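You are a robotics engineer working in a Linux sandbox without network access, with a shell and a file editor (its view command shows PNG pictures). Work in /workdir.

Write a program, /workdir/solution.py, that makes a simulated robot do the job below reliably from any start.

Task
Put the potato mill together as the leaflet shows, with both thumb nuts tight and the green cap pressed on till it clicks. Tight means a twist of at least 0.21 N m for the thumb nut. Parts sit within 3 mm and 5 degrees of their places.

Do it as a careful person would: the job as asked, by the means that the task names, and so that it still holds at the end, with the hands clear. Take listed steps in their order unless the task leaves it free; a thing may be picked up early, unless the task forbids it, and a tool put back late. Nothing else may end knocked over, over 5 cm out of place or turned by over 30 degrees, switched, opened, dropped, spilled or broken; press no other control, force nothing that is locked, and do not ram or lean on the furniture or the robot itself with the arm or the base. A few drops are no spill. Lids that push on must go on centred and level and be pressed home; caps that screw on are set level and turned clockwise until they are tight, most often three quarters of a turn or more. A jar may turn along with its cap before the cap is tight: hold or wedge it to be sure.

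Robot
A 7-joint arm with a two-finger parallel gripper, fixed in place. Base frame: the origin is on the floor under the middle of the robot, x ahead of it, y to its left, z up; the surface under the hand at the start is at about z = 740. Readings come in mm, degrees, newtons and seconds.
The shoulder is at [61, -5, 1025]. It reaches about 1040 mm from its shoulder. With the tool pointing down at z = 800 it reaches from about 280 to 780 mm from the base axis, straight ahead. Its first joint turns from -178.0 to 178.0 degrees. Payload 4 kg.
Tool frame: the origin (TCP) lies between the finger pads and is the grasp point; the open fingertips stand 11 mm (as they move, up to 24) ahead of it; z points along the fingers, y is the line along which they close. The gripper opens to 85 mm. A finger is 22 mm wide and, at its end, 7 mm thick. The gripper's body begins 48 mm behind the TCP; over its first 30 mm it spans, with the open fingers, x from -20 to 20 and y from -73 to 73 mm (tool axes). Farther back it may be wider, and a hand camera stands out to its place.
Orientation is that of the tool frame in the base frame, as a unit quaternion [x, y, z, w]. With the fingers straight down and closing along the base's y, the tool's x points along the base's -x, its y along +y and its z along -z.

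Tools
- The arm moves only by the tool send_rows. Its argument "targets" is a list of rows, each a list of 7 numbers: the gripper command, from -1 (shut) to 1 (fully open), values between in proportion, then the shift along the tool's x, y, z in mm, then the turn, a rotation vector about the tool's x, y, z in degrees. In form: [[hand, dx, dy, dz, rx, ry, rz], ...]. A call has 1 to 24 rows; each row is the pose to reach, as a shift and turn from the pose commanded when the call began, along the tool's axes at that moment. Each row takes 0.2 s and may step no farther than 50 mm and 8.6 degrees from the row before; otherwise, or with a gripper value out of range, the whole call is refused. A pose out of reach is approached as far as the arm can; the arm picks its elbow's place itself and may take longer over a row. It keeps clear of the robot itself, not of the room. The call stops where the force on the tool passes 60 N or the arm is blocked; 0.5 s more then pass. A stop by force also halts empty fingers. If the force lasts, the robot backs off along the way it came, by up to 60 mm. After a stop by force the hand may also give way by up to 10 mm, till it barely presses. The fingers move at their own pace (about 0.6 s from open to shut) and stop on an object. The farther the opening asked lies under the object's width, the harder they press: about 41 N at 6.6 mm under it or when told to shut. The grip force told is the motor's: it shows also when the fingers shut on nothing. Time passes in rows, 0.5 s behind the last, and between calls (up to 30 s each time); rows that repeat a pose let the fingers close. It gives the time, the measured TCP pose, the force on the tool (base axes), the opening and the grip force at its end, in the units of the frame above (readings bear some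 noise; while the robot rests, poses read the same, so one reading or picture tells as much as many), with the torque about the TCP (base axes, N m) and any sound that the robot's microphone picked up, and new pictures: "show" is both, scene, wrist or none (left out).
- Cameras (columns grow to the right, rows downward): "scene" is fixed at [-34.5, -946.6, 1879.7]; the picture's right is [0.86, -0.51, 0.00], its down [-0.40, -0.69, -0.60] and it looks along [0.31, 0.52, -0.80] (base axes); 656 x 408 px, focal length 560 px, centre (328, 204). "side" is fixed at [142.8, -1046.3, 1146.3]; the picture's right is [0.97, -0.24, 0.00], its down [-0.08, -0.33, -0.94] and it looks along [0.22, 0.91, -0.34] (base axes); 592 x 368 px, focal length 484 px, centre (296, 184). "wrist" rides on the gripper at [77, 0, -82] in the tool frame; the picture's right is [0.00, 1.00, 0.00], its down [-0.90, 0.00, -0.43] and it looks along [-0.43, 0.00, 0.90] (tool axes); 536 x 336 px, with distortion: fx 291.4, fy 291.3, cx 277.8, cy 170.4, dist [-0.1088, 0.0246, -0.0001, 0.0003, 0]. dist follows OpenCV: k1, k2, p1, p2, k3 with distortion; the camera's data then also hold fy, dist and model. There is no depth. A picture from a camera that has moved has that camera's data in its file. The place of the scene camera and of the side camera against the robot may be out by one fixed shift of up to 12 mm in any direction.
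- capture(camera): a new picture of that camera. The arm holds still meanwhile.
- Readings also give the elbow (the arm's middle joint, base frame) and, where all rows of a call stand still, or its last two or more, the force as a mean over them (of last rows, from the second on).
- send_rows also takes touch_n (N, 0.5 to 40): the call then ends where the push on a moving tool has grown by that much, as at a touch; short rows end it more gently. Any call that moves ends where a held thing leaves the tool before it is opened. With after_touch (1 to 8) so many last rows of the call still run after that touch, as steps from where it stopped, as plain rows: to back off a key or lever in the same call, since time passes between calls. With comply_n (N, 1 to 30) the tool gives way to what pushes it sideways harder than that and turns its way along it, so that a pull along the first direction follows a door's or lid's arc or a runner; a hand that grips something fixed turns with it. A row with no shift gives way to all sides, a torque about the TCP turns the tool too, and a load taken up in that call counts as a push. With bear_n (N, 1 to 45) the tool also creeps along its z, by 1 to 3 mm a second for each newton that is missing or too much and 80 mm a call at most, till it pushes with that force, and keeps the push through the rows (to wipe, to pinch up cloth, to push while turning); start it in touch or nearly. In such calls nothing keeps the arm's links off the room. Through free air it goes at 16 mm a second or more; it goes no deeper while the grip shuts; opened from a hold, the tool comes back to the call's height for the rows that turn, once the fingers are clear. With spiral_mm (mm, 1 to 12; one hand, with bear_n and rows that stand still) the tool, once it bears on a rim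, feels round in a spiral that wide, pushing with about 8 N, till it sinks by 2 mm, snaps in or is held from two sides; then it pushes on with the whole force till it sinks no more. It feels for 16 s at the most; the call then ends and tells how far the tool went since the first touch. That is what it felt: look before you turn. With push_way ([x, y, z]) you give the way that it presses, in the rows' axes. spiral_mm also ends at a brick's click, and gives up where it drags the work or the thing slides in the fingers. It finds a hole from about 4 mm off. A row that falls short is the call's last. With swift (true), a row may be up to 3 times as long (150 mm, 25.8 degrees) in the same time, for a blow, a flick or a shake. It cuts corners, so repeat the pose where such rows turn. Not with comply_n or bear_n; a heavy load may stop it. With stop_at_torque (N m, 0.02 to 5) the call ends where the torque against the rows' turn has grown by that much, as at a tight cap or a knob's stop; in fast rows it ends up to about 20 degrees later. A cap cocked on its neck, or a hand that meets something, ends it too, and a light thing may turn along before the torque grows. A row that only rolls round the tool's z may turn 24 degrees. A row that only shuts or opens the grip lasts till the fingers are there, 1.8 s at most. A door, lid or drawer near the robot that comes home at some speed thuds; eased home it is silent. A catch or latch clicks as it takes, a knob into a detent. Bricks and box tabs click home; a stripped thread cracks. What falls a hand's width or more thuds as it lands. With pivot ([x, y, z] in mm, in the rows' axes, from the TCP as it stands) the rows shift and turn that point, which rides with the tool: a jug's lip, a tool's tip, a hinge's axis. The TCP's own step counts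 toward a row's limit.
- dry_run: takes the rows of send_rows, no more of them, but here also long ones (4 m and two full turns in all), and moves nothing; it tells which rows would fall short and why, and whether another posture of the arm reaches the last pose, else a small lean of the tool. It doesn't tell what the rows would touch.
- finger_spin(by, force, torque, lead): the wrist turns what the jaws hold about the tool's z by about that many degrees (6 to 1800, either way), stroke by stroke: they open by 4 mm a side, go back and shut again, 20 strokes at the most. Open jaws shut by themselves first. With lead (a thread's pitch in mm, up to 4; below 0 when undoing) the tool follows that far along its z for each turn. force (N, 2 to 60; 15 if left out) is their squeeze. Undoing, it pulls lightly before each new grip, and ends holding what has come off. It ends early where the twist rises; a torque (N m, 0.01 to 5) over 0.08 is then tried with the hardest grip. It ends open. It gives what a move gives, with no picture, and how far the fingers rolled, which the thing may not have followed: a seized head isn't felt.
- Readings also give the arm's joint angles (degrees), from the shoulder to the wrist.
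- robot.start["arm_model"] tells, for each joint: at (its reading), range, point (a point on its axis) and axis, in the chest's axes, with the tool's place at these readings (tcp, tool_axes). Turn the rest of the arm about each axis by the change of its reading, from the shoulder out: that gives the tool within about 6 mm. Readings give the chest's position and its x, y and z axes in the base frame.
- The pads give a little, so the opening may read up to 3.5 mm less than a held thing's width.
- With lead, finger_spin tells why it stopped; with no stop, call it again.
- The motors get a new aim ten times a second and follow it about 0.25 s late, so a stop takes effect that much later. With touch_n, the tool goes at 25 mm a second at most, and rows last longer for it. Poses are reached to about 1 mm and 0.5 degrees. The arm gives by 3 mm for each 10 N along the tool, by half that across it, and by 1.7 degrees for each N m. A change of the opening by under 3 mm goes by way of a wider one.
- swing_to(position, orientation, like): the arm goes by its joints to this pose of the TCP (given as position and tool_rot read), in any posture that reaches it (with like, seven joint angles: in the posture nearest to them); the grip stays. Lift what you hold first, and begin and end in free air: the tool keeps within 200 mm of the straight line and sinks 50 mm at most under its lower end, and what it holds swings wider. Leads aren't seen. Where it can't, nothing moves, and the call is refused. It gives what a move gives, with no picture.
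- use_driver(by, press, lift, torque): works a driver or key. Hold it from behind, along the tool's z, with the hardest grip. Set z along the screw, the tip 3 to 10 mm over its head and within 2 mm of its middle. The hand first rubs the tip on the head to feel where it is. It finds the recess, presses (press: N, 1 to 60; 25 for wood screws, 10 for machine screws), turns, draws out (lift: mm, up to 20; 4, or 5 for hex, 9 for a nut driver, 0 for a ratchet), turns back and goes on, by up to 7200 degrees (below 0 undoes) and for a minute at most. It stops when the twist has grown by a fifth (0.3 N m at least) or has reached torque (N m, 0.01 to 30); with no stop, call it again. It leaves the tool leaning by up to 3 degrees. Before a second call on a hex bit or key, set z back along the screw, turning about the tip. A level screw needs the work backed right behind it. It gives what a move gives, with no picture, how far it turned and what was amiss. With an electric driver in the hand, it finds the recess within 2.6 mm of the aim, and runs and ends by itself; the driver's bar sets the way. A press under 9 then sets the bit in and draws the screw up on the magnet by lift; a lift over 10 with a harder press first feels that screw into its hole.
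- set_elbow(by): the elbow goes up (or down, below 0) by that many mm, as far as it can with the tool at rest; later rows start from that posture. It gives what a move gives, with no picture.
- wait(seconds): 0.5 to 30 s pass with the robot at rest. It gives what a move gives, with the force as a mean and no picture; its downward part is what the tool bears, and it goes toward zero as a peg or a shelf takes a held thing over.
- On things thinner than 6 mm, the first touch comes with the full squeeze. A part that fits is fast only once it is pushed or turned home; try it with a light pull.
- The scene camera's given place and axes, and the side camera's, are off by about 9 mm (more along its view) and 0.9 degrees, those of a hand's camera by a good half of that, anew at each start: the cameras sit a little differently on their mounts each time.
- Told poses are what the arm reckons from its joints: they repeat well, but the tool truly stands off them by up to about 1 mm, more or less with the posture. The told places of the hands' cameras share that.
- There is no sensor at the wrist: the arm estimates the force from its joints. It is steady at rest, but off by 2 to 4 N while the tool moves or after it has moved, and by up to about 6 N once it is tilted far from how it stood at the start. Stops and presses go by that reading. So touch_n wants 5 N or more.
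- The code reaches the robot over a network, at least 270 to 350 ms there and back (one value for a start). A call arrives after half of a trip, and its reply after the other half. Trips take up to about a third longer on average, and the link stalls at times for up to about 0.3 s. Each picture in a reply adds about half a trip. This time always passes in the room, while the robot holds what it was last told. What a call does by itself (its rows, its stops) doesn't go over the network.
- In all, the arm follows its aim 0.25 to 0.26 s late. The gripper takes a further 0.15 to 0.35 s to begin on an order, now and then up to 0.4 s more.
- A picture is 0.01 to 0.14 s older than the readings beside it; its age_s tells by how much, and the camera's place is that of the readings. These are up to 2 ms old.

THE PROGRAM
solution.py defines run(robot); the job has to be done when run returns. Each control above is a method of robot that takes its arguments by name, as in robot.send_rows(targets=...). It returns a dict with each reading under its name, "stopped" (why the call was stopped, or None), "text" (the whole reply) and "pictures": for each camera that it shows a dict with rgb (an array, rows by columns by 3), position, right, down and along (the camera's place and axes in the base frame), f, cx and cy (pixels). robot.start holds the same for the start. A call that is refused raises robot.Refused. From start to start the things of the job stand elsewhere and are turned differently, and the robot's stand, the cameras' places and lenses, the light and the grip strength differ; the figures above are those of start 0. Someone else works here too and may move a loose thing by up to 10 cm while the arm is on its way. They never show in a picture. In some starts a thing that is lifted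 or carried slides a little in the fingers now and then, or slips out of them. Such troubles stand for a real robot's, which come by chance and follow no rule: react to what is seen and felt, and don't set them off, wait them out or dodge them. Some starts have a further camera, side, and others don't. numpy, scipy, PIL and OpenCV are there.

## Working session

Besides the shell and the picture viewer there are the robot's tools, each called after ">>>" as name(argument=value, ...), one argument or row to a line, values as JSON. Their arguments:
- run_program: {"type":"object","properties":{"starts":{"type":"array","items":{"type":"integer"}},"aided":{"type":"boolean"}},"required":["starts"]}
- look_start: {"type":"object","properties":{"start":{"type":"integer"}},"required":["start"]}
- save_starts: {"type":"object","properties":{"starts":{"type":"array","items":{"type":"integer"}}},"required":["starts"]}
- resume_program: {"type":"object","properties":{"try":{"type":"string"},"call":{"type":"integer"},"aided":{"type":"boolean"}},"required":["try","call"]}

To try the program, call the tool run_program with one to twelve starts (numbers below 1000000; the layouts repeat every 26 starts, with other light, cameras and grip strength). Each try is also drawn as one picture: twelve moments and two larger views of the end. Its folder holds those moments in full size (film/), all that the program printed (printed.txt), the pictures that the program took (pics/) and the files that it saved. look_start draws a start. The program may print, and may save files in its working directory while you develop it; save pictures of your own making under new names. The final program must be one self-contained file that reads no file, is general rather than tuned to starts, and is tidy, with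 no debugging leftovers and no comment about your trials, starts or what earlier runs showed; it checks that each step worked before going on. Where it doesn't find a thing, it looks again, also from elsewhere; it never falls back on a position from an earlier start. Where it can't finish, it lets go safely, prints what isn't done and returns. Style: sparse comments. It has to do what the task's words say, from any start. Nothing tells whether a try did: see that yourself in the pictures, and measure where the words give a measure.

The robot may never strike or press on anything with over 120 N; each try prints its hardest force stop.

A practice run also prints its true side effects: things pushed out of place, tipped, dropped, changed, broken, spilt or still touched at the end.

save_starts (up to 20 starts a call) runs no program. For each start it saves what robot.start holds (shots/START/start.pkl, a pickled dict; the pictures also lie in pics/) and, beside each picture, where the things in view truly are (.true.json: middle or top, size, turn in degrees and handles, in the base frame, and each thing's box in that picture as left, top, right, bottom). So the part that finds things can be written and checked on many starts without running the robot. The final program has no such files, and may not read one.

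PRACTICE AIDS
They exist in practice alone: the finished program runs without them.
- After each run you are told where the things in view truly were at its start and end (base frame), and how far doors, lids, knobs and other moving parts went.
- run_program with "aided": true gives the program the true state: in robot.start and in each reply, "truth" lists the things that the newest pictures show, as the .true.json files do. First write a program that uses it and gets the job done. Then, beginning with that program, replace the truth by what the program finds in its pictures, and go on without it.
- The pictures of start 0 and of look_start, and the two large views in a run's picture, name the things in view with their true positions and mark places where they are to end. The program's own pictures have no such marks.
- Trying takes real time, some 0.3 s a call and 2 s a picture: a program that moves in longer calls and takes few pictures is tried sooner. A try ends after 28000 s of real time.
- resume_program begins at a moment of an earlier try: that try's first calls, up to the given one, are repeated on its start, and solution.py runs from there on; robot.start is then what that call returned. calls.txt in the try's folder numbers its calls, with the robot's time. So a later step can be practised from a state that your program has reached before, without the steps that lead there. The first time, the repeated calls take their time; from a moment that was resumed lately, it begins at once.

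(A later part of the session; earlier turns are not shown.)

View /workdir/view/a.png

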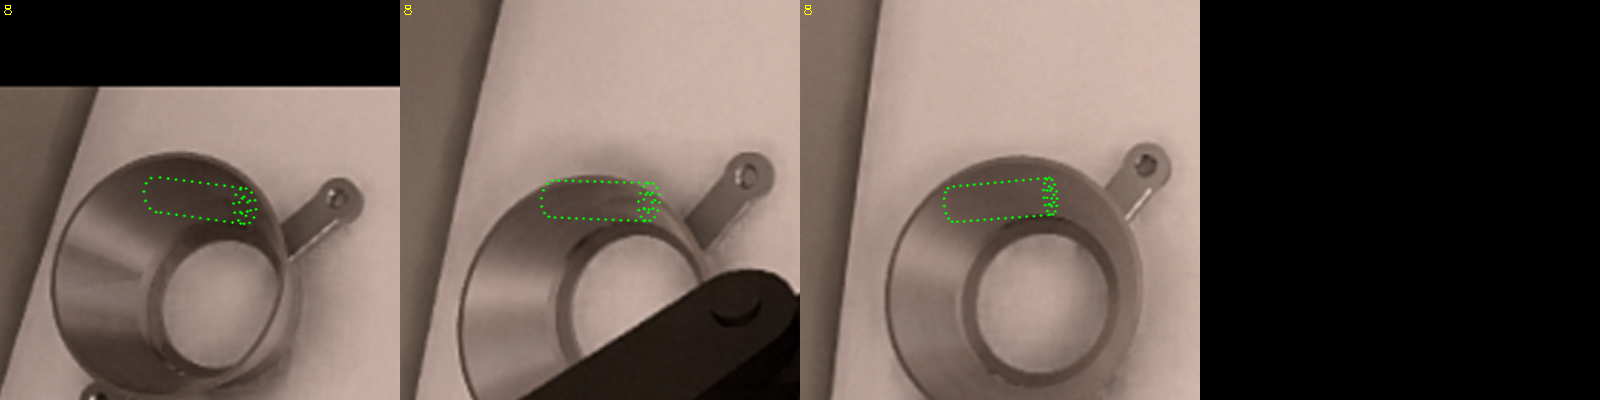

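```bash
cd /workdir && ls && wc -l src/*.py dev/*.py && cat build.sh
```

```text
__pycache__
build.sh
dev
pics
runs
shots
solution.py
src
start0
view
  210 src/a_geom.py
  165 src/b_parts.py
  133 src/c_view.py
  186 src/d_plan.py
   92 src/e_arm.py
  138 src/f_find.py
  185 src/g_job.py
   26 dev/base0.py
   13 dev/cam0.py
   11 dev/data.py
   53 dev/exp1.py
   22 dev/findtest.py
   29 dev/hook.py
   17 dev/lib.py
   30 dev/meas1.py
   80 dev/meas2.py
   11 dev/meas3.py
   50 dev/meas4.py
   51 dev/meas5.py
   16 dev/mont.py
   20 dev/plan_map.py
   20 dev/plantest.py
   14 dev/prep.py
   52 dev/run_aided.py
   14 dev/run_survey.py
   17 dev/s2.py
    8 dev/show.py
   12 dev/survey.py
   12 dev/t1.py
   13 dev/world.py
 1700 total
#!/bin/bash
# build.sh [extra dev files...] -> solution.py
cd /workdir; cat src/*.py "$@" > solution.py; python -m py_compile solution.py && wc -l solution.py
```

```bash
cd /workdir && cat src/a_geom.py src/b_parts.py
```

```text
"""Assembles the potato mill. Lengths are in mm, angles in degrees, poses are 4x4 matrices."""
import itertools

import cv2
import numpy as np
from scipy import ndimage
from scipy.spatial import ConvexHull
from scipy.spatial.transform import Rotation

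X, Y, Z = np.eye(3)
norm = np.linalg.norm


# ---------------------------------------------------------------- geometry

def unit(v):
    v = np.asarray(v, float)
    return v / (norm(v, axis=-1, keepdims=True) + 1e-12)


def turn(vec):
    return cv2.Rodrigues(np.radians(np.asarray(vec, float)))[0]


def turn_of(R):
    return Rotation.from_matrix(R).as_rotvec(degrees=True)


def rx(a):
    return turn([a, 0, 0])


def ry(a):
    return turn([0, a, 0])


def rz(a):
    return turn([0, 0, a])


def pose(p=(0, 0, 0), R=None):
    T = np.eye(4)
    T[:3, 3] = p
    if R is not None:
        T[:3, :3] = R
    return T


def inv(T):
    return pose(-T[:3, :3].T @ T[:3, 3], T[:3, :3].T)


def apply(T, P):
    return np.asarray(P, float) @ T[:3, :3].T + T[:3, 3]


def shifted(T, d):
    return pose(d) @ T


def nudged(T, x):
    """T shifted by x[:3] and turned about its own origin by x[3:], in the outer axes."""
    return pose(T[:3, 3] + x[:3], turn(x[3:]) @ T[:3, :3])


def bearing(v):
    return np.degrees(np.arctan2(v[1], v[0]))


def angle(a, b):
    return np.degrees(np.arccos(np.clip(unit(a) @ unit(b), -1, 1)))


def wrap(a, period=360):
    return (a + period / 2) % period - period / 2


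def align(a, b):
    """The smallest turn that takes direction a to b."""
    axis = np.cross(a, b)
    return turn(unit(axis if norm(axis) > 1e-9 else np.cross(a, [.6, .8, 0])) * angle(a, b))


def spread(length, step, most=400):
    n = int(np.clip(length / step, 1, most))
    return (np.arange(n) + .5) / n


class Lathe:
    """A profile of (radius, height) points, turned about an upright axis."""

    def __init__(self, profile, x=0, y=0):
        p = np.array(profile, float)
        self.a, self.b, self.at = p[:-1], p[1:], x * X + y * Y
        way = unit(self.b - self.a)
        sharp = (way * np.roll(way, 1, 0)).sum(1) < .9
        self.rings = [r for r in np.vstack([self.a[sharp], p[-1:][:int(any(p[0] != p[-1]))]]) if r[0] > 0]
        rise = np.where(self.b[:, 1] == self.a[:, 1], .005, self.b[:, 1] - self.a[:, 1])
        self.rise, self.slope = rise, (self.b[:, 0] - self.a[:, 0]) / rise

    def blocks(self, P, D):
        P = P - self.at
        r, k = self.a[:, 0] + self.slope * (P[:, 2:] - self.a[:, 1]), self.slope * D[:, 2:]
        a = (D[:, :2] ** 2).sum(1)[:, None] - k * k + 1e-12
        b = (P[:, :2] * D[:, :2]).sum(1)[:, None] - r * k
        disc = b * b - a * ((P[:, :2] ** 2).sum(1)[:, None] - r * r)
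        t = (-b + np.sqrt(abs(disc)) * np.array([1, -1])[:, None, None]) / a
        s = (P[:, 2:] + t * D[:, 2:] - self.a[:, 1]) / self.rise
        return ((disc > 0) & (t > .4) & (s >= 0) & (s <= 1)).any((0, 2))

    def edges(self, eye, step):
        P, T = [], []
        for r, z in self.rings:
            t = 2 * np.pi * spread(2 * np.pi * r, step, 70)
            P.append(np.c_[r * np.cos(t), r * np.sin(t), z + 0 * t])
            T.append(np.c_[-np.sin(t), np.cos(t), 0 * t])
        e = eye - self.at
        for a, b, k in zip(self.a, self.b, self.slope):
            c = (a[0] + k * (e[2] - a[1])) / (norm(e[:2]) + 1e-9)
            if abs(c) < .99 and norm(b - a) > step:
                s = a + (b - a) * spread(norm(b - a), step, 30)[:, None]
                for t in np.arctan2(e[1], e[0]) + np.arccos(c) * np.array([1, -1]):
                    M = np.array([[np.cos(t), np.sin(t), 0], Z])
                    P.append(s @ M)
                    T.append(np.tile(unit(b - a) @ M, (len(s), 1)))
        return np.vstack(P) + self.at, np.vstack(T)

    def skin(self, step):
        out = []
        for a, b in zip(self.a, self.b):
            for r, z in np.linspace(a, b, int(norm(b - a) / step) + 2):
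                t = 2 * np.pi * spread(2 * np.pi * r, min(step, r + .1))
                out.append(np.c_[r * np.cos(t), r * np.sin(t), z + 0 * t])
        return np.vstack(out) + self.at

    def covers(self, P):
        r = norm((P - self.at)[:, :2], axis=1)
        z = np.r_[self.a[:, 1], self.b[:, 1]]
        return (r < self.a[:, 0].max() - .2) & (P[:, 2] > z.min() - .1) & (P[:, 2] < z.max() + .1)


class Box:
    def __init__(self, centre, size, R=None, rounding=0):
        self.T, self.half, self.rounding = pose(centre, R), np.array(size) / 2, rounding

    def local(self, P):
        return (P - self.T[:3, 3]) @ self.T[:3, :3]

    def blocks(self, P, D):
        P, D = self.local(P), D @ self.T[:3, :3] + 1e-12
        half = self.half - .45 * self.rounding
        t0, t1 = (-half - P) / D, (half - P) / D
        return np.minimum(np.maximum(t0, t1).min(1), 1e4) > np.maximum(np.minimum(t0, t1).max(1), 0) + .2

    def edges(self, eye, step):
        P, T = [], []
        for i, u, v in itertools.product(range(3), (-1, 1), (-1, 1)):
            s = 2 * spread(2 * self.half[i], step, 40) - 1
            edge = np.roll(np.c_[s, u + 0 * s, v + 0 * s], i, 1) * (self.half - self.rounding)
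            if self.rounding:
                out = unit(np.cross(np.eye(3)[i], self.local(eye) - edge))
                facing = np.sign(out * np.roll([0, u, v], i)).sum(1, keepdims=True)
                edge += self.rounding * out * np.trunc(facing / 2)
            P.append(edge)
            T.append(np.tile(self.T[:3, i], (len(s), 1)))
        return apply(self.T, np.vstack(P)), np.vstack(T)

    def skin(self, step):
        axes = [np.linspace(-h, h, int(2 * h / step) + 2) for h in self.half]
        P = np.stack(np.meshgrid(*axes), -1).reshape(-1, 3)
        return apply(self.T, P[(abs(P) > self.half - 1e-6).any(1)])

    def covers(self, P):
        return (abs(self.local(P)) < self.half + .1).all(1)

    def gap(self, P):
        d = abs(self.local(P)) - self.half
        return norm(np.maximum(d, 0), axis=1) + np.minimum(d.max(1), 0)


class Shape:
    def __init__(self, *solids):
        self.solids = solids
        self.cloud = np.vstack([s.skin(5) for s in solids])
        self.middle = (self.cloud.min(0) + self.cloud.max(0)) / 2
        self.radius = norm(self.cloud - self.middle, axis=1).max()

    def hides(self, P, eye):
        return np.any([s.blocks(P, unit(eye - P)) for s in self.solids], 0)

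    def edges(self, eye, step):
        """Points and tangents of the edges and outlines that show from eye."""
        found = []
        for s in self.solids:
            P, T = s.edges(eye, step)
            keep = ~np.any([o.covers(P) & (o is not s) for o in self.solids], 0)
            found.append(np.c_[P, T][keep])
        found = np.vstack(found)
        found = found[~self.hides(found[:, :3], eye)]
        return found[:, :3], found[:, 3:]


def tube(outer, bore, height, bevel=1., x=0, z=0):
    top = z + height
    inside = [(bore, top - bevel), (bore, z + bevel)] if bevel else []
    return Lathe([(bore + bevel, z), (outer, z), (outer, top), (bore + bevel, top), *inside, (bore + bevel, z)], x)


def rod(radius, low, high, x=0, y=0):
    return Lathe([(0, low), (radius, low), (radius, high), (0, high)], x, y)


# ---------------------------------------------------------------- the hand

DOWN = np.diag([-1., 1, -1])
CAMERA = pose([76.8, 0, -81.6], np.array([[0, 1, 0], [-.9026, 0, -.4303], [-.4303, 0, .9026]]).T)


def fingertip(width):
    return np.sqrt(57.15 ** 2 - (width / 2 - 5.2) ** 2) - 32.9


def hand_spans(width):
    """Lowest and highest corner of the boxes that hold the hand's +y half, fingers first."""
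    y, z = width / 2, fingertip(width)
    return np.array([[(-11, y, z - 38), (11, y + 7.5, z)],
                     [(-7, y, z - 38), (7, y + 9, z - 14)],
                     [(-13, y, z - 50), (13, y + 15, z - 39)],
                     [(-21, y, z - 66), (21, y + 34, z - 47)],
                     [(-22, 0, -100), (22, 74, -47)],
                     [(-40, 0, -150), (40, 45, -73)],
                     [(-64, 0, -117), (103, 20, -73)],
                     [(28, 0, -167), (82, 48, -133)],
                     [(-50, 0, -350), (50, 50, -140)]], float)


def fingers(width):
    """What the hand camera sees of them."""
    pieces = [((3.7, -20.5), (23, 8, 35), 0), ((9, -27), (16, 9, 38), 0), ((8, -57), (30, 16, 38), 0),
              ((30, -66), (28, 50, 20), -40)]
    return Shape(*[Box([0, k * (width / 2 + y), fingertip(width) + z], size, rx(k * slant))
                   for (y, z), size, slant in pieces for k in (1, -1)])


# ---------------------------------------------------------------- the parts

TABLE = 740.
POST = 94.
ROUND = [pose(R=rz(a)) for a in range(0, 360, 15)]
HALVES = [pose(), pose(R=rz(180))]
LEANS = (0, 12, -12, 24, -24, 36, -36, 48, -48)


class Grip:
    """The tool's pose on a part, with the fingertips `depth` beyond the point `at`."""

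    def __init__(self, at, width, depth, lean=0, roll=0, yaw=0, cost=0., spare=14):
        R = rx(roll) @ ry(lean) @ DOWN
        self.T = pose(R=rz(yaw)) @ pose(at - R[:, 2] * (fingertip(width) - depth), R)
        self.at, self.width, self.open = rz(yaw) @ at, width, width + spare
        self.lean, self.cost = lean, cost + abs(lean) / 12


def grips_at(at, width, depth, yaws=(0,), leans=LEANS, **more):
    """Grips at several leans, each with the fingers' lowest corner `depth` under `at`."""
    return [Grip(np.array(at, float), width, (depth - 11 * abs(np.sin(a))) / np.cos(a), np.degrees(a), yaw=yaw, **more)
            for a in np.radians(leans) for yaw in yaws]


def shaft_grips(height, width, yaws=(0,)):
    """For a long part, upright or lying."""
    shallow = [Grip(height * Z, width, -.5, lean, yaw=yaw, cost=2) for lean in (45, -45) for yaw in yaws]
    return grips_at(height * Z, width, 13, yaws) + shallow


def rim_grips(radius, height, slant, yaws=(0,)):
    return [g for k in (1, -1) for g in grips_at([0, k * radius, height], 3, 11, yaws, LEANS[:7], roll=-k * slant,
                                                 spare=17)]


# Colour tests on the logs of brightness (l), red over green (a) and green over blue (b), all 0 for the table.
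TINTS = {
    "red": lambda l, a, b: (a > .25) & (b < .45 * a),
    "green": lambda l, a, b: a < -.12,
    "brass": lambda l, a, b: (b > .2) & (a < .55 * b),
    "cream": lambda l, a, b: (b > .08) & (b < .42) & (a < .6 * b) & (l > -1.2),
    "wood": lambda l, a, b: (a > .14) & (b > .8 * a) & (b < 1.9 * a),
    "black": lambda l, a, b: (l < -.65) & (a < .2 - .08 * l) & (b < .15 - .08 * l),
    "grey": lambda l, a, b: (abs(a) < .15) & (abs(b) < .09) & (l > -1.6),
    "paper": lambda l, a, b: (b > .025) & (b < .12) & (l > -.6),
}


class Kind:
    """`turns` are the poses that leave a part looking the same, `rests` the tilts (about x) at which it can lie."""

    def __init__(self, name, tint, shape, turns=(pose(),), grips=(), rests=(), flips=False):
        self.name, self.tint, self.shape, self.turns, self.grips = name, tint, shape, turns, grips
        self.height, self.rests = shape.cloud[:, 2].max(), (0, *rests)
        self.flips = [pose(), pose(self.height * Z, rx(180))][:1 + flips]

    def lying(self, spot, tilt, yaw):
        """The pose with the part's middle over a spot on a surface."""
        R = rz(yaw) @ rx(tilt)
        return pose(spot - R @ self.shape.middle * [1, 1, 0] - (self.shape.cloud @ R[2]).min() * Z, R)

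    def yaws(self, tilt, step):
        if tilt % 180 == 0 and self.turns is ROUND:
            return [0]
        same = len(self.flips) > 1 or tilt % 180 == 0 and self.turns is HALVES
        return np.arange(0, 180 if same else 360, step)


FINE = range(0, 180, 10)
BASE = Kind("base", "red", Shape(
    Box(11 * Z, [234.5, 139.5, 14], rounding=3.7), tube(50, 46.3, 6.3, 0, z=18), rod(2, 0, 4),
    *[Lathe([(4, 18), (4, 160), (3, 162), (0, 162)], x) for x in (POST, -POST)]), HALVES)
BLACK = Kind("black sleeve", "black", Shape(tube(10, 4.4, 60)), ROUND, shaft_grips(50, 20), [90], True)
CREAM = Kind("cream sleeve", "cream", Shape(tube(10, 4.4, 52)), ROUND, shaft_grips(42, 20), [90], True)
COLLAR = Kind("brass collar", "brass", Shape(tube(11.2, 6.2, 24)), ROUND, shaft_grips(17, 22.4), [90], True)
BOWL = Kind("bowl", "grey", Shape(
    Lathe([(0, 0), (41, 0), (57, 28.6), (60, 52), (57.5, 52), (54.3, 29.4), (38.8, 3.3), (0, 3.3)])),
    ROUND, rim_grips(57.8, 45, 7.3), [180])
HOPPER = Kind("hopper", "grey", Shape(
    Lathe([(39.5, 0), (50, 0), (50, 10), (69, 52), (65.5, 52), (47.8, 10), (47.8, 4), (39.5, 4), (39.5, 0)]),
    *[s for k in (1, -1) for s in (tube(13, 4.7, 8, 1.2, k * POST), Box([k * 68, 0, 4], [36, 20, 8]))]),
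    HALVES, rim_grips(64, 45, 24, range(-60, 61, 15)))
SIEVE = Kind("sieve disc", "grey", Shape(tube(46, 4.4, 3, 0), tube(11, 4.4, 16, 1.6, z=3)), ROUND,
             grips_at(13 * Z, 22, 8))
SPINDLE = Kind("spindle", "grey", Shape(
    Lathe([(0, 0), (3, 0), (4, 2), (4, 16.3), (0, 16.3)]), rod(11.9, 16.3, 28.2), rod(5.9, 28.2, 69.5),
    Box(76.4 * Z, [7.8, 7.8, 13.8]), Lathe([(0, 83.3), (3, 83.3), (3, 93.5), (2.1, 95), (0, 95)]),
    *[Box([k * 27.5, 0, 13.3], [28.2, 29.4, 2.3], rx(k * 42.4)) for k in (1, -1)]),
    HALVES, shaft_grips(55, 12, FINE), [97])
BRIDGE = Kind("bridge", "red", Shape(
    tube(17, 6.6, 12, 1.8),
    *[s for k in (1, -1) for s in (tube(14, 4.5, 12, 1.8, k * POST), Box([k * 48, 0, 6], [72, 17, 12]))]),
    HALVES, grips_at([42, 0, 6], 17, 4) + grips_at([-42, 0, 6], 17, 4, cost=2)
    + grips_at(6 * Z, 34, 4, (30, -30, 45, -45), cost=4), flips=True)
NUT = Kind("thumb nut", "brass", Shape(tube(8.5, 4.3, 4.4, 0), tube(14.7, 4.3, 10.6, z=4.4)), ROUND,
           grips_at(10 * Z, 29, 7, leans=(0,)) + grips_at(10 * Z, 29, 7, leans=LEANS[1:], cost=20), [180, 90])
CRANK = Kind("crank", "grey", Shape(
    Box(7 * Z, [21.5, 21.5, 14]), Box(5 * Z, [104, 12, 10]), rod(10.7, 0, 17, -52),
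    Lathe([(0, 0), (8.8, 0), (8.8, 14), (6.3, 26), (10.9, 39.5), (6, 50), (0, 50)], 52)),
    grips=grips_at(7 * Z, 21.5, 5) + grips_at(7 * Z, 21.5, 5, (180,), cost=1.5)
    + [g for a in range(0, 360, 15) for g in grips_at(rz(-a) @ [-52, 0, 9], 21.4, 7, (a,), LEANS[1::2], cost=9)],
    rests=[90, -90])
CAP = Kind("cap", "green", Shape(Lathe([(0, 12), (3.2, 12), (3.2, 0), (10, 0), (10, 15), (8.5, 17), (4, 18), (0, 18)])),
           ROUND, grips_at(9 * Z, 20, 6.5), [180, 90])
STAND = Kind("parts stand", "wood", Shape(
    Box(5 * Z, [200, 125, 10]), Lathe([(9.5, 10), (9.5, 23), (4.4, 23), (4.4, 10)], -44.5, -27),
    *[rod(3.4, 10, 32, x, 37.5) for x in (-75, -25, 25, 75)]))
LEAFLET = Kind("leaflet", "paper", Shape(
    Box([0, -18, 134.5], [420, 3, 297], rx(-29)), Box([153.5, -73.3, 38.7], [91, 1, 55], rx(-29)),
    Box([0, 45, 65], [4, 100, 130])))


class Thing:
    def __init__(self, kind, T):
        self.kind, self.shape, self.T, self.placed = kind, kind.shape, T, False

    def cloud(self):
        return apply(self.T, self.shape.cloud)

    def middle(self):
        return apply(self.T, self.shape.middle)

    def neighbours(self, things):
        return [(t.shape, t.T) for t in things
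                if t is not self and norm(t.middle() - self.middle()) < t.shape.radius + self.shape.radius + 90]

    def leeway(self, mm):
        """How far each shift and turn may be off for a thing at rest."""
        level = abs(self.T[2, 2]) > .995
        return [mm, mm, .7 if level else 1.5, *[0 if level else 4] * 2, 0 if level and self.kind.turns is ROUND else mm]
```

```bash
cd /workdir && cat src/c_view.py src/d_plan.py src/e_arm.py
```

```text
# ---------------------------------------------------------------- pictures and model fitting

class View:
    """One picture. `told` is the camera's pose as read, `mount` the correction found for it."""

    def __init__(self, pic, mount=None):
        self.rgb = cv2.GaussianBlur(np.asarray(pic["rgb"], np.float32), (0, 0), .6)
        R = Rotation.from_matrix(np.c_[pic["right"], pic["down"], pic["along"]]).as_matrix()
        self.told = pose(pic["position"], R)
        self.T = self.told if mount is None else self.told @ mount
        self.f = np.array([pic["f"], pic.get("fy", pic["f"])])
        self.centre = np.array([pic["cx"], pic["cy"]])
        self.dist = np.array(pic.get("dist", np.zeros(5)))
        self.size = np.array(self.rgb.shape[1::-1])
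        self.blockers = []

    def pixels(self, P, T=None):
        C = apply(inv(self.T if T is None else T), P)
        xy = np.clip(C[..., :2] / np.maximum(C[..., 2:], 1), -1.6, 1.6)
        x, y, (k1, k2, p1, p2) = xy[..., :1], xy[..., 1:], self.dist[:4]
        r = x * x + y * y
        xy = xy * (1 + k1 * r + k2 * r * r + 2 * (p1 * y + p2 * x)) + r * [p2, p1]
        return xy * self.f + self.centre

    def inside(self, uv, margin=3):
        return ((uv > margin) & (uv < self.size - 1 - margin)).all(-1)

    def sample(self, image, uv):
        if not uv.size:
            return np.zeros(uv.shape[:-1] + image.shape[2:])
        out = cv2.remap(image, np.float32(uv).reshape(len(uv), -1, 2), None, cv2.INTER_LINEAR,
                        borderMode=cv2.BORDER_REPLICATE)
        return out.reshape(uv.shape[:-1] + image.shape[2:])

    def clear(self):
        """1 where the fingers leave the picture free."""
        mask = np.ones(self.rgb.shape[:2], np.float32)
        for shape, T in self.blockers:
            for solid in shape.solids:
                cv2.fillConvexPoly(mask, cv2.convexHull(np.int32(self.pixels(apply(T, solid.skin(20))))), 0)
        return mask

    def shows(self, P, others=()):
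        ok = self.inside(self.pixels(P))
        for shape, T in [*self.blockers, *others]:
            if ok.any():
                ok[ok] = ~shape.hides(apply(inv(T), P[ok]), apply(inv(T), self.T[:3, 3]))
        return ok

    def outline(self, shape, T, others=(), spacing=2.5):
        """Visible edge points of a shape (in its own frame) and their normals in the picture."""
        eye = apply(inv(T), self.T[:3, 3])
        P, way = shape.edges(eye, spacing * norm(eye - shape.middle) / self.f[0])
        keep = self.shows(apply(T, P), others)
        P, way = P[keep], way[keep]
        d = self.pixels(apply(T, P + .1 * way)) - self.pixels(apply(T, P))
        return P, unit(d) @ [[0, 1], [-1, 0]]

    def match(self, shape, T, reach, others=()):
        """For each edge point, the picture's edge within `reach` pixels of it and its weight."""
        P, n = self.outline(shape, T, others)
        uv = self.pixels(apply(T, P))
        s = np.arange(-np.ceil(reach) - 1, np.ceil(reach) + 1.1, .5)
        line = uv[:, None] + s[:, None] * n[:, None]
        side = (n @ [[0, 1], [-1, 0]])[:, None]
        rgb = sum(self.sample(self.rgb, line + k * side) for k in (-1, 0, 1)) / 3
        g = norm(rgb[:, 2:] - rgb[:, :-2], axis=2)
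        lo, mid, hi = g[:, :-2], g[:, 1:-1], g[:, 2:]
        contrast = mid / np.sqrt(rgb[:, 2:-2].sum(2) + 30)
        strength = np.where((mid >= lo) & (mid > hi) & (contrast > .17), contrast / (contrast + .5), 0)
        i = np.arange(len(P)), (strength * np.exp(-(s[2:-2] / reach) ** 2)).argmax(1)
        off = s[2:-2][i[1]] + .25 * (hi[i] - lo[i]) / np.maximum(2 * mid[i] - lo[i] - hi[i], 1e-6)
        return P, n, uv + np.clip(off, -reach - 1, reach + 1)[:, None] * n, strength[i]

    def support(self, shape, T, others=(), tolerance=1.):
        """How many edge points show, and how many of them the picture bears out."""
        P, n, uv, w = self.match(shape, T, 2, others)
        near = abs(((self.pixels(apply(T, P)) - uv) * n).sum(1)) < tolerance
        return np.array([len(P), (near & (w > 0)).sum()])


def descend(misfit, x, weight, leeway, scale):
    """Robust Gauss-Newton steps; each x stays near 0 as far as its leeway says."""
    for _ in range(2):
        r = misfit(x)
        J = np.stack([(misfit(x + d) - r) / .01 for d in .01 * np.eye(len(x))], 1)
        for _ in range(2):
            w = weight / (1 + (r / scale) ** 2)
            step = -np.linalg.solve(J.T * w @ J + np.diag(leeway ** -2.), J.T @ (w * r) + x / leeway ** 2)
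            x, r = x + step, r + J @ step
    return x


def fit(shape, T, views, leeway, reaches=(3, 2, 1.5, 1.2), others=(), frame=np.eye(3)):
    """Moves T onto the edges. `leeway` is that of each shift and turn in `frame` (0: fixed)."""
    leeway = np.array(leeway, float)
    axes = np.kron(np.eye(2), frame)[:, leeway > 0]
    x = np.zeros(axes.shape[1])
    for reach in reaches:
        seen = [(v, *v.match(shape, nudged(T, axes @ x), reach, others)) for v in views]

        def misfit(x):
            M = nudged(T, axes @ x)
            return np.hstack([((v.pixels(apply(M, P)) - uv) * n).sum(1) for v, P, n, uv, _ in seen])

        x = descend(misfit, x, np.hstack([s[4] for s in seen]), leeway[leeway > 0], .4 * reach)
    return nudged(T, axes @ x)


def calibrate(views, things, mount, reaches):
    """Adjusts the hand camera's mount and the things' places together, so that all views agree."""
    def posed(i, x):
        dx, dy, yaw = x[6 + 3 * i:9 + 3 * i]
        return nudged(things[i].T, np.array([dx, dy, 0, 0, 0, yaw]))

    x = np.zeros(6 + 3 * len(things))
    leeway = np.array([4, 4, 4, .7, .7, .7] + [8, 8, 4] * len(things))
    for reach in reaches:
        seen = [(v, i, *v.match(t.shape, posed(i, x), reach)) for v in views for i, t in enumerate(things)
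                if v.inside(v.pixels(t.middle()), -60)]

        def misfit(x):
            M, T = mount @ nudged(np.eye(4), x[:6]), [posed(i, x) for i in range(len(things))]
            return np.hstack([((v.pixels(apply(T[i], P), v.told @ M) - uv) * n).sum(1) for v, i, P, n, uv, _ in seen])

        x = descend(misfit, x, np.hstack([s[-1] for s in seen]), leeway, .4 * reach)
        for v in views:
            v.T = v.told @ mount @ nudged(np.eye(4), x[:6])
    for i, t in enumerate(things):
        t.T = posed(i, x)
    return mount @ nudged(np.eye(4), x[:6])


# ---------------------------------------------------------------- reach and clearance

SHOULDER = np.array([60, 0, 1025.])
UPPER_ARM, FOREARM, WRIST = 420.8, 314.3, 309.5
MAST = np.array([-55, 167, 0.])
TRUNK = np.vstack([rod(50, 740, 1100).skin(12) + SHOULDER * X, rod(36, 740, 1500).skin(12) + MAST])
APPROACH = 60


def forward(q):
    """Elbow, wrist and tool pose at joint angles q."""
    R = rz(q[0]) @ ry(q[1])
    elbow = SHOULDER + UPPER_ARM * R[:, 2]
    R = R @ rz(-q[2]) @ ry(q[3])
    wrist = elbow + FOREARM * R[:, 2]
    R = R @ rz(-q[4]) @ ry(q[5]) @ rz(180 - q[6])
    return elbow, wrist, pose(wrist + WRIST * R[:, 2], R)


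def mast_gap(elbow, wrist):
    s = np.linspace(0, 1, 12)[:, None]
    P = np.vstack([SHOULDER + s * (elbow - SHOULDER), elbow + s * (wrist - elbow)])
    return norm((P - MAST)[:, :2], axis=1).min()


def posture(T):
    """Elbow-up joint angles for a tool pose, the elbow swung aside only for the mast; None if out of reach."""
    W = T[:3, 3] - WRIST * T[:3, 2] - SHOULDER
    if not 255 < norm(W) < 727:
        return None
    ahead = bearing(W)
    for j1 in np.arange(min(ahead, 95), min(ahead, 95) - 31, -5):
        a, b, c = rz(-j1) @ W
        k = (UPPER_ARM ** 2 + a * a + b * b + c * c - FOREARM ** 2) / (2 * UPPER_ARM * np.hypot(a, c))
        if k > .999:
            return None
        j2 = 90 - np.degrees(np.arctan2(c, a) + np.arccos(k))
        elbow = SHOULDER + UPPER_ARM * (rz(j1) @ ry(j2))[:, 2]
        if mast_gap(elbow, SHOULDER + W) < 100:
            continue
        f = ry(-j2) @ [a, b, c] - UPPER_ARM * Z
        j3, j4 = -bearing(f), angle(f, Z)
        M = (rz(j1) @ ry(j2) @ rz(-j3) @ ry(j4)).T @ T[:3, :3] @ rz(180)
        sign = 1 if M[0, 2] > 0 else -1
        q = np.array([j1, j2, j3, j4, -bearing(sign * M[:2, 2]), sign * angle(M[:, 2], Z),
                      -bearing(sign * M[2, :2] * [-1, 1])])
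        return q if abs(q[2]) < 85 and abs(q[5]) < 112 and abs(q[6]) < 135 else None


def strain(T):
    """How awkward a tool pose is for the arm."""
    q = posture(T)
    if q is None:
        return np.inf
    return (abs(q[6]) / 90) ** 3 + (q[4] / 50) ** 2 + np.clip(28 - q[5], 0, 30) / 5 + max(0, 28 - q[3]) / 5


def hand_gap(T, width, cloud, sweep=0):
    """The least distance of the hand from the table and the cloud; all but the pads count as 4 mm thicker."""
    spans = hand_spans(width)
    spans[:, 0, 2] -= sweep
    extra = np.r_[0, np.full(len(spans) - 1, 4)]
    up = T[2, :3]
    table = (np.minimum(spans[:, 0] * up, spans[:, 1] * up)[:, ::2].sum(1) - spans[:, 1, 1] * abs(up[1])
             + T[2, 3] - TABLE - extra).min()
    P = apply(inv(T), cloud)
    P[:, 1] = abs(P[:, 1])
    P = P[(P[:, 1] < 110) & (abs(P[:, 0] - 20) < 120) & (P[:, 2] < 55), None]
    d = np.maximum(spans[:, 0] - P, P - spans[:, 1])
    gaps = norm(np.maximum(d, 0), axis=2) + np.minimum(d.max(2), 0) - extra
    return (gaps.min(initial=30) if table > .8 else -1) if len(P) else (30 if table > .8 else -1)


def backed(T, by):
    return T @ pose(-by * Z)


def between(A, B, s):
    return pose(A[:3, 3] + s * (B[:3, 3] - A[:3, 3]), A[:3, :3] @ turn(s * turn_of(A[:3, :3].T @ B[:3, :3])))


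def steps(A, B, shift, spin):
    n = int(max(norm(B[:3, 3] - A[:3, 3]) / shift, norm(turn_of(A[:3, :3].T @ B[:3, :3])) / spin)) + 1
    return [between(A, B, (i + 1) / n) for i in range(n)]


class Room:
    """What the hand has to keep clear of while it handles `thing`."""

    def __init__(self, things, thing=None):
        self.cloud = np.vstack([TRUNK] + [t.cloud() for t in things if t is not thing])
        self.sides = ConvexHull(np.vstack([self.cloud] + [t.cloud() for t in [thing] if t])[:, :2]).equations

    def near(self, p):
        return self.cloud[norm(self.cloud - p, axis=1) < 420]

    def overhang(self, T):
        """How far the hand stands out over the area that the things show to be free of walls."""
        P = apply(T, [(103, 0, -95), (-64, 0, -95), (0, 74, -70), (0, -74, -70), (50, 0, -350), (-50, 0, -350),
                      (0, 50, -350), (0, -50, -350)])
        return max(0, (P[:, :2] @ self.sides[:, :2].T + self.sides[:, 2]).max())

    def gap(self, T, width, load=None):
        """`load` is a carried thing, posed in the tool's frame."""
        gap = hand_gap(T, width, self.cloud)
        if load:
            box = Box(load.shape.middle, np.ptp(load.shape.cloud, axis=0))
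            gap = min(gap, box.gap(apply(inv(T @ load.T), self.cloud)).min())
        return gap

    def line_gap(self, A, B, width, load):
        path = steps(A, B, 20, 8)
        return min(self.gap(T, width, load) for T in path) if all(posture(T) is not None for T in path) else -99

    def aloft(self, T, width, load, height):
        """A pose over T, drawn in towards the robot if need be, with hand and load above `height`."""
        low = apply(T @ load.T, load.shape.cloud)[:, 2].min() if load else T[2, 3] - 30
        if low > height:
            return T
        inward, best = unit((SHOULDER - T[:3, 3]) * [1, 1, 0]), (-np.inf, T)
        for pull in (0, 25, -25, 50, -50, 80, 120, 160, 210):
            up = shifted(T, (height - low) * Z + pull * inward)
            gap = self.line_gap(T, up, width, load)
            best = max(best, (min(gap, 12) - abs(pull) / 60, up), key=lambda b: b[0])
            if gap > 12:
                break
        return best[1]


def cheapest(options, limit, penalty):
    """The best of (cost, value) options once penalty(value) is added, if under the limit."""
    best = None
    for cost, value in sorted(options, key=lambda o: o[0]):
        if cost >= limit:
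            break
        cost += penalty(value)
        if cost < limit:
            limit, best = cost, (cost, value)
    return best


def plan_transfer(thing, goals, rise, room, slide=0, shunned=()):
    """The best grip, and the part's poses before and after, to bring it down from `rise` over one of the goals.

    The part may be let go up to `slide` above its goal. Returns None if no grip serves for both ends.
    """
    kind, best, limit = thing.kind, None, 60
    at_start, at_goal = room.near(thing.T[:3, 3]), room.near(goals[0][:3, 3])

    def crowding(T, gap):
        return np.inf if gap < 2 else 2 * max(0, 7 - gap) + 4 * max(0, 1 - gap / 20) + max(0, room.overhang(T) - 50) / 8

    def pick_penalty(start):
        T = start @ grip.T
        if any(norm(T - S) < 3 and norm((T - S)[:3, :3]) < .1 for S in shunned):
            return np.inf
        if posture(backed(T, APPROACH)) is None or posture(shifted(T, 35 * Z)) is None:
            return np.inf
        return crowding(T, hand_gap(T, grip.open, at_start, APPROACH))

    def release_height(goal):
        for up in np.arange(0, slide + 1, 8):
            gap = min(hand_gap(shifted(goal @ grip.T, h * Z), grip.open, at_goal, 20) for h in (up, up + 25))
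            if gap > (2 if up + 8 > slide else 6):
                return up, gap
        return 0, -1

    def place_penalty(goal):
        up, gap = release_height(goal)
        return up / 16 + crowding(goal @ grip.T, gap) + strain(shifted(goal @ grip.T, rise * Z))

    for grip in sorted(kind.grips, key=lambda g: g.cost):
        if grip.cost >= limit:
            break
        if hand_gap(grip.T + pose(1000 * Z) - np.eye(4), grip.open, kind.shape.cloud + 1000 * Z, APPROACH) < 1:
            continue
        starts = [thing.T @ F @ S for F in kind.flips for S in kind.turns]
        starts = [(strain(S @ grip.T), S) for S in starts if (S @ grip.T)[2, 2] < -.55]
        pick = cheapest(starts, limit - grip.cost, pick_penalty)
        place = pick and cheapest([(strain(G @ grip.T), G) for G in goals], limit - grip.cost - pick[0], place_penalty)
        if place:
            limit = grip.cost + pick[0] + place[0]
            best = grip, pick[1], place[1], release_height(place[1])[0], limit
    return best


# ---------------------------------------------------------------- moving the arm

class Failed(Exception):
    pass


class Arm:
    def __init__(self, robot):
        self.robot, self.hand, self.mount, self.bias = robot, 1., np.eye(4), np.zeros(3)
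        self.loaded = False
        self.note(robot.start)

    def note(self, reply):
        """Takes in a reply's readings and returns why the call was stopped, if it was."""
        self.reply, self.q, self.width = reply, np.array(reply["joint angles"]), reply["gripper_width"]
        self.T = pose(reply["position"] + self.bias, Rotation.from_quat(reply["tool_rot"]).as_matrix())
        if self.loaded and (self.width < 1 or "left the tool" in (reply["stopped"] or "")):
            self.loaded = False
            raise Failed("it slipped out of the fingers")
        return reply["stopped"]

    def rows(self, path):
        return [[self.hand, *map(float, M[:3, 3]), *map(float, turn_of(M[:3, :3]))] for M in inv(self.T) @ path]

    def send(self, path, **options):
        return self.note(self.robot.send_rows(targets=self.rows(path), show="none", **options))

    def move(self, T, step=35, spin=7.5, **options):
        """Goes straight to T, easing in at the end."""
        while True:
            path = steps(self.T, T, step, spin)
            if len(path) > 23:
                stopped = self.send(path[:23], **options)
                if stopped:
                    return stopped
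            else:
                return self.send(path[:-1] + [between(([self.T] + path)[-2], T, .7), T], **options)

    def set_fingers(self, width):
        self.hand, self.loaded = float(np.clip(width / 42.5 - 1, -1, 1)), False
        self.send([self.T])

    def swing(self, T):
        q = posture(T)
        if q is None:
            raise Failed("a pose is out of reach")
        try:
            stopped = self.note(self.robot.swing_to(position=T[:3, 3].tolist(), like=q.tolist(),
                                                    orientation=Rotation.from_matrix(T[:3, :3]).as_quat().tolist()))
        except self.robot.Refused:
            start = self.q
            stopped = any(self.move(forward(start + s * (q - start))[2]) for s in (.25, .5, .75)) or self.move(T)
        if stopped and norm(self.T[:3, 3] - T[:3, 3]) > 10:
            raise Failed(f"the arm was stopped: {stopped}")

    def travel(self, T, room, load=None):
        """Goes to T over the top of things, or straight if it is near and the way is clear."""
        if len(steps(self.T, T, 35, 7.5)) > 4 or room.line_gap(self.T, T, self.width, load) < 8:
            for height in TABLE + np.array([205, 250, 295]):
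                up, over = (room.aloft(P, self.width, load, height) for P in (self.T, T))
                a, b = posture(up), posture(over)
                if a is not None and b is not None and all(
                        room.gap(forward(q)[2], self.width, load) > 20 for q in np.linspace(a, b, 25)[1:-1]):
                    break
            if up is not self.T:
                self.move(up)
            self.swing(over)
        stopped = self.move(T)
        if stopped and norm(self.T[:3, 3] - T[:3, 3]) > 10:
            raise Failed(f"the arm was stopped: {stopped}")

    def look(self):
        view = View(self.robot.capture(camera="wrist")["pictures"]["wrist"], self.mount)
        offset = (view.told @ inv(CAMERA))[:3, 3] - self.T[:3, 3]
        self.bias, self.T = self.bias + offset, shifted(self.T, offset)
        view.blockers = [(fingers(self.width), self.T)]
        return view

    def viewpoint(self, target, eye, twist=0, room=None):
        """A tool pose that aims the camera at the target from about `eye`, the last joint near `twist`."""
        options = []
        for pull in (0, 50, 100, 160, 230, -50, -100):
            at = eye - pull * unit((eye - SHOULDER) * [1, 1, 0])
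            for roll in range(0, 360, 15):
                T = pose(at, align(Z, target - at) @ rz(roll)) @ inv(CAMERA)
                cost = strain(T) + abs(pull) / 12
                if cost < np.inf:
                    options.append((cost + abs(posture(T)[6] - twist) / 15, T))
        best = cheapest(options, 99, lambda T: 0 if room is None or room.gap(T, self.width) > 20 else np.inf)
```

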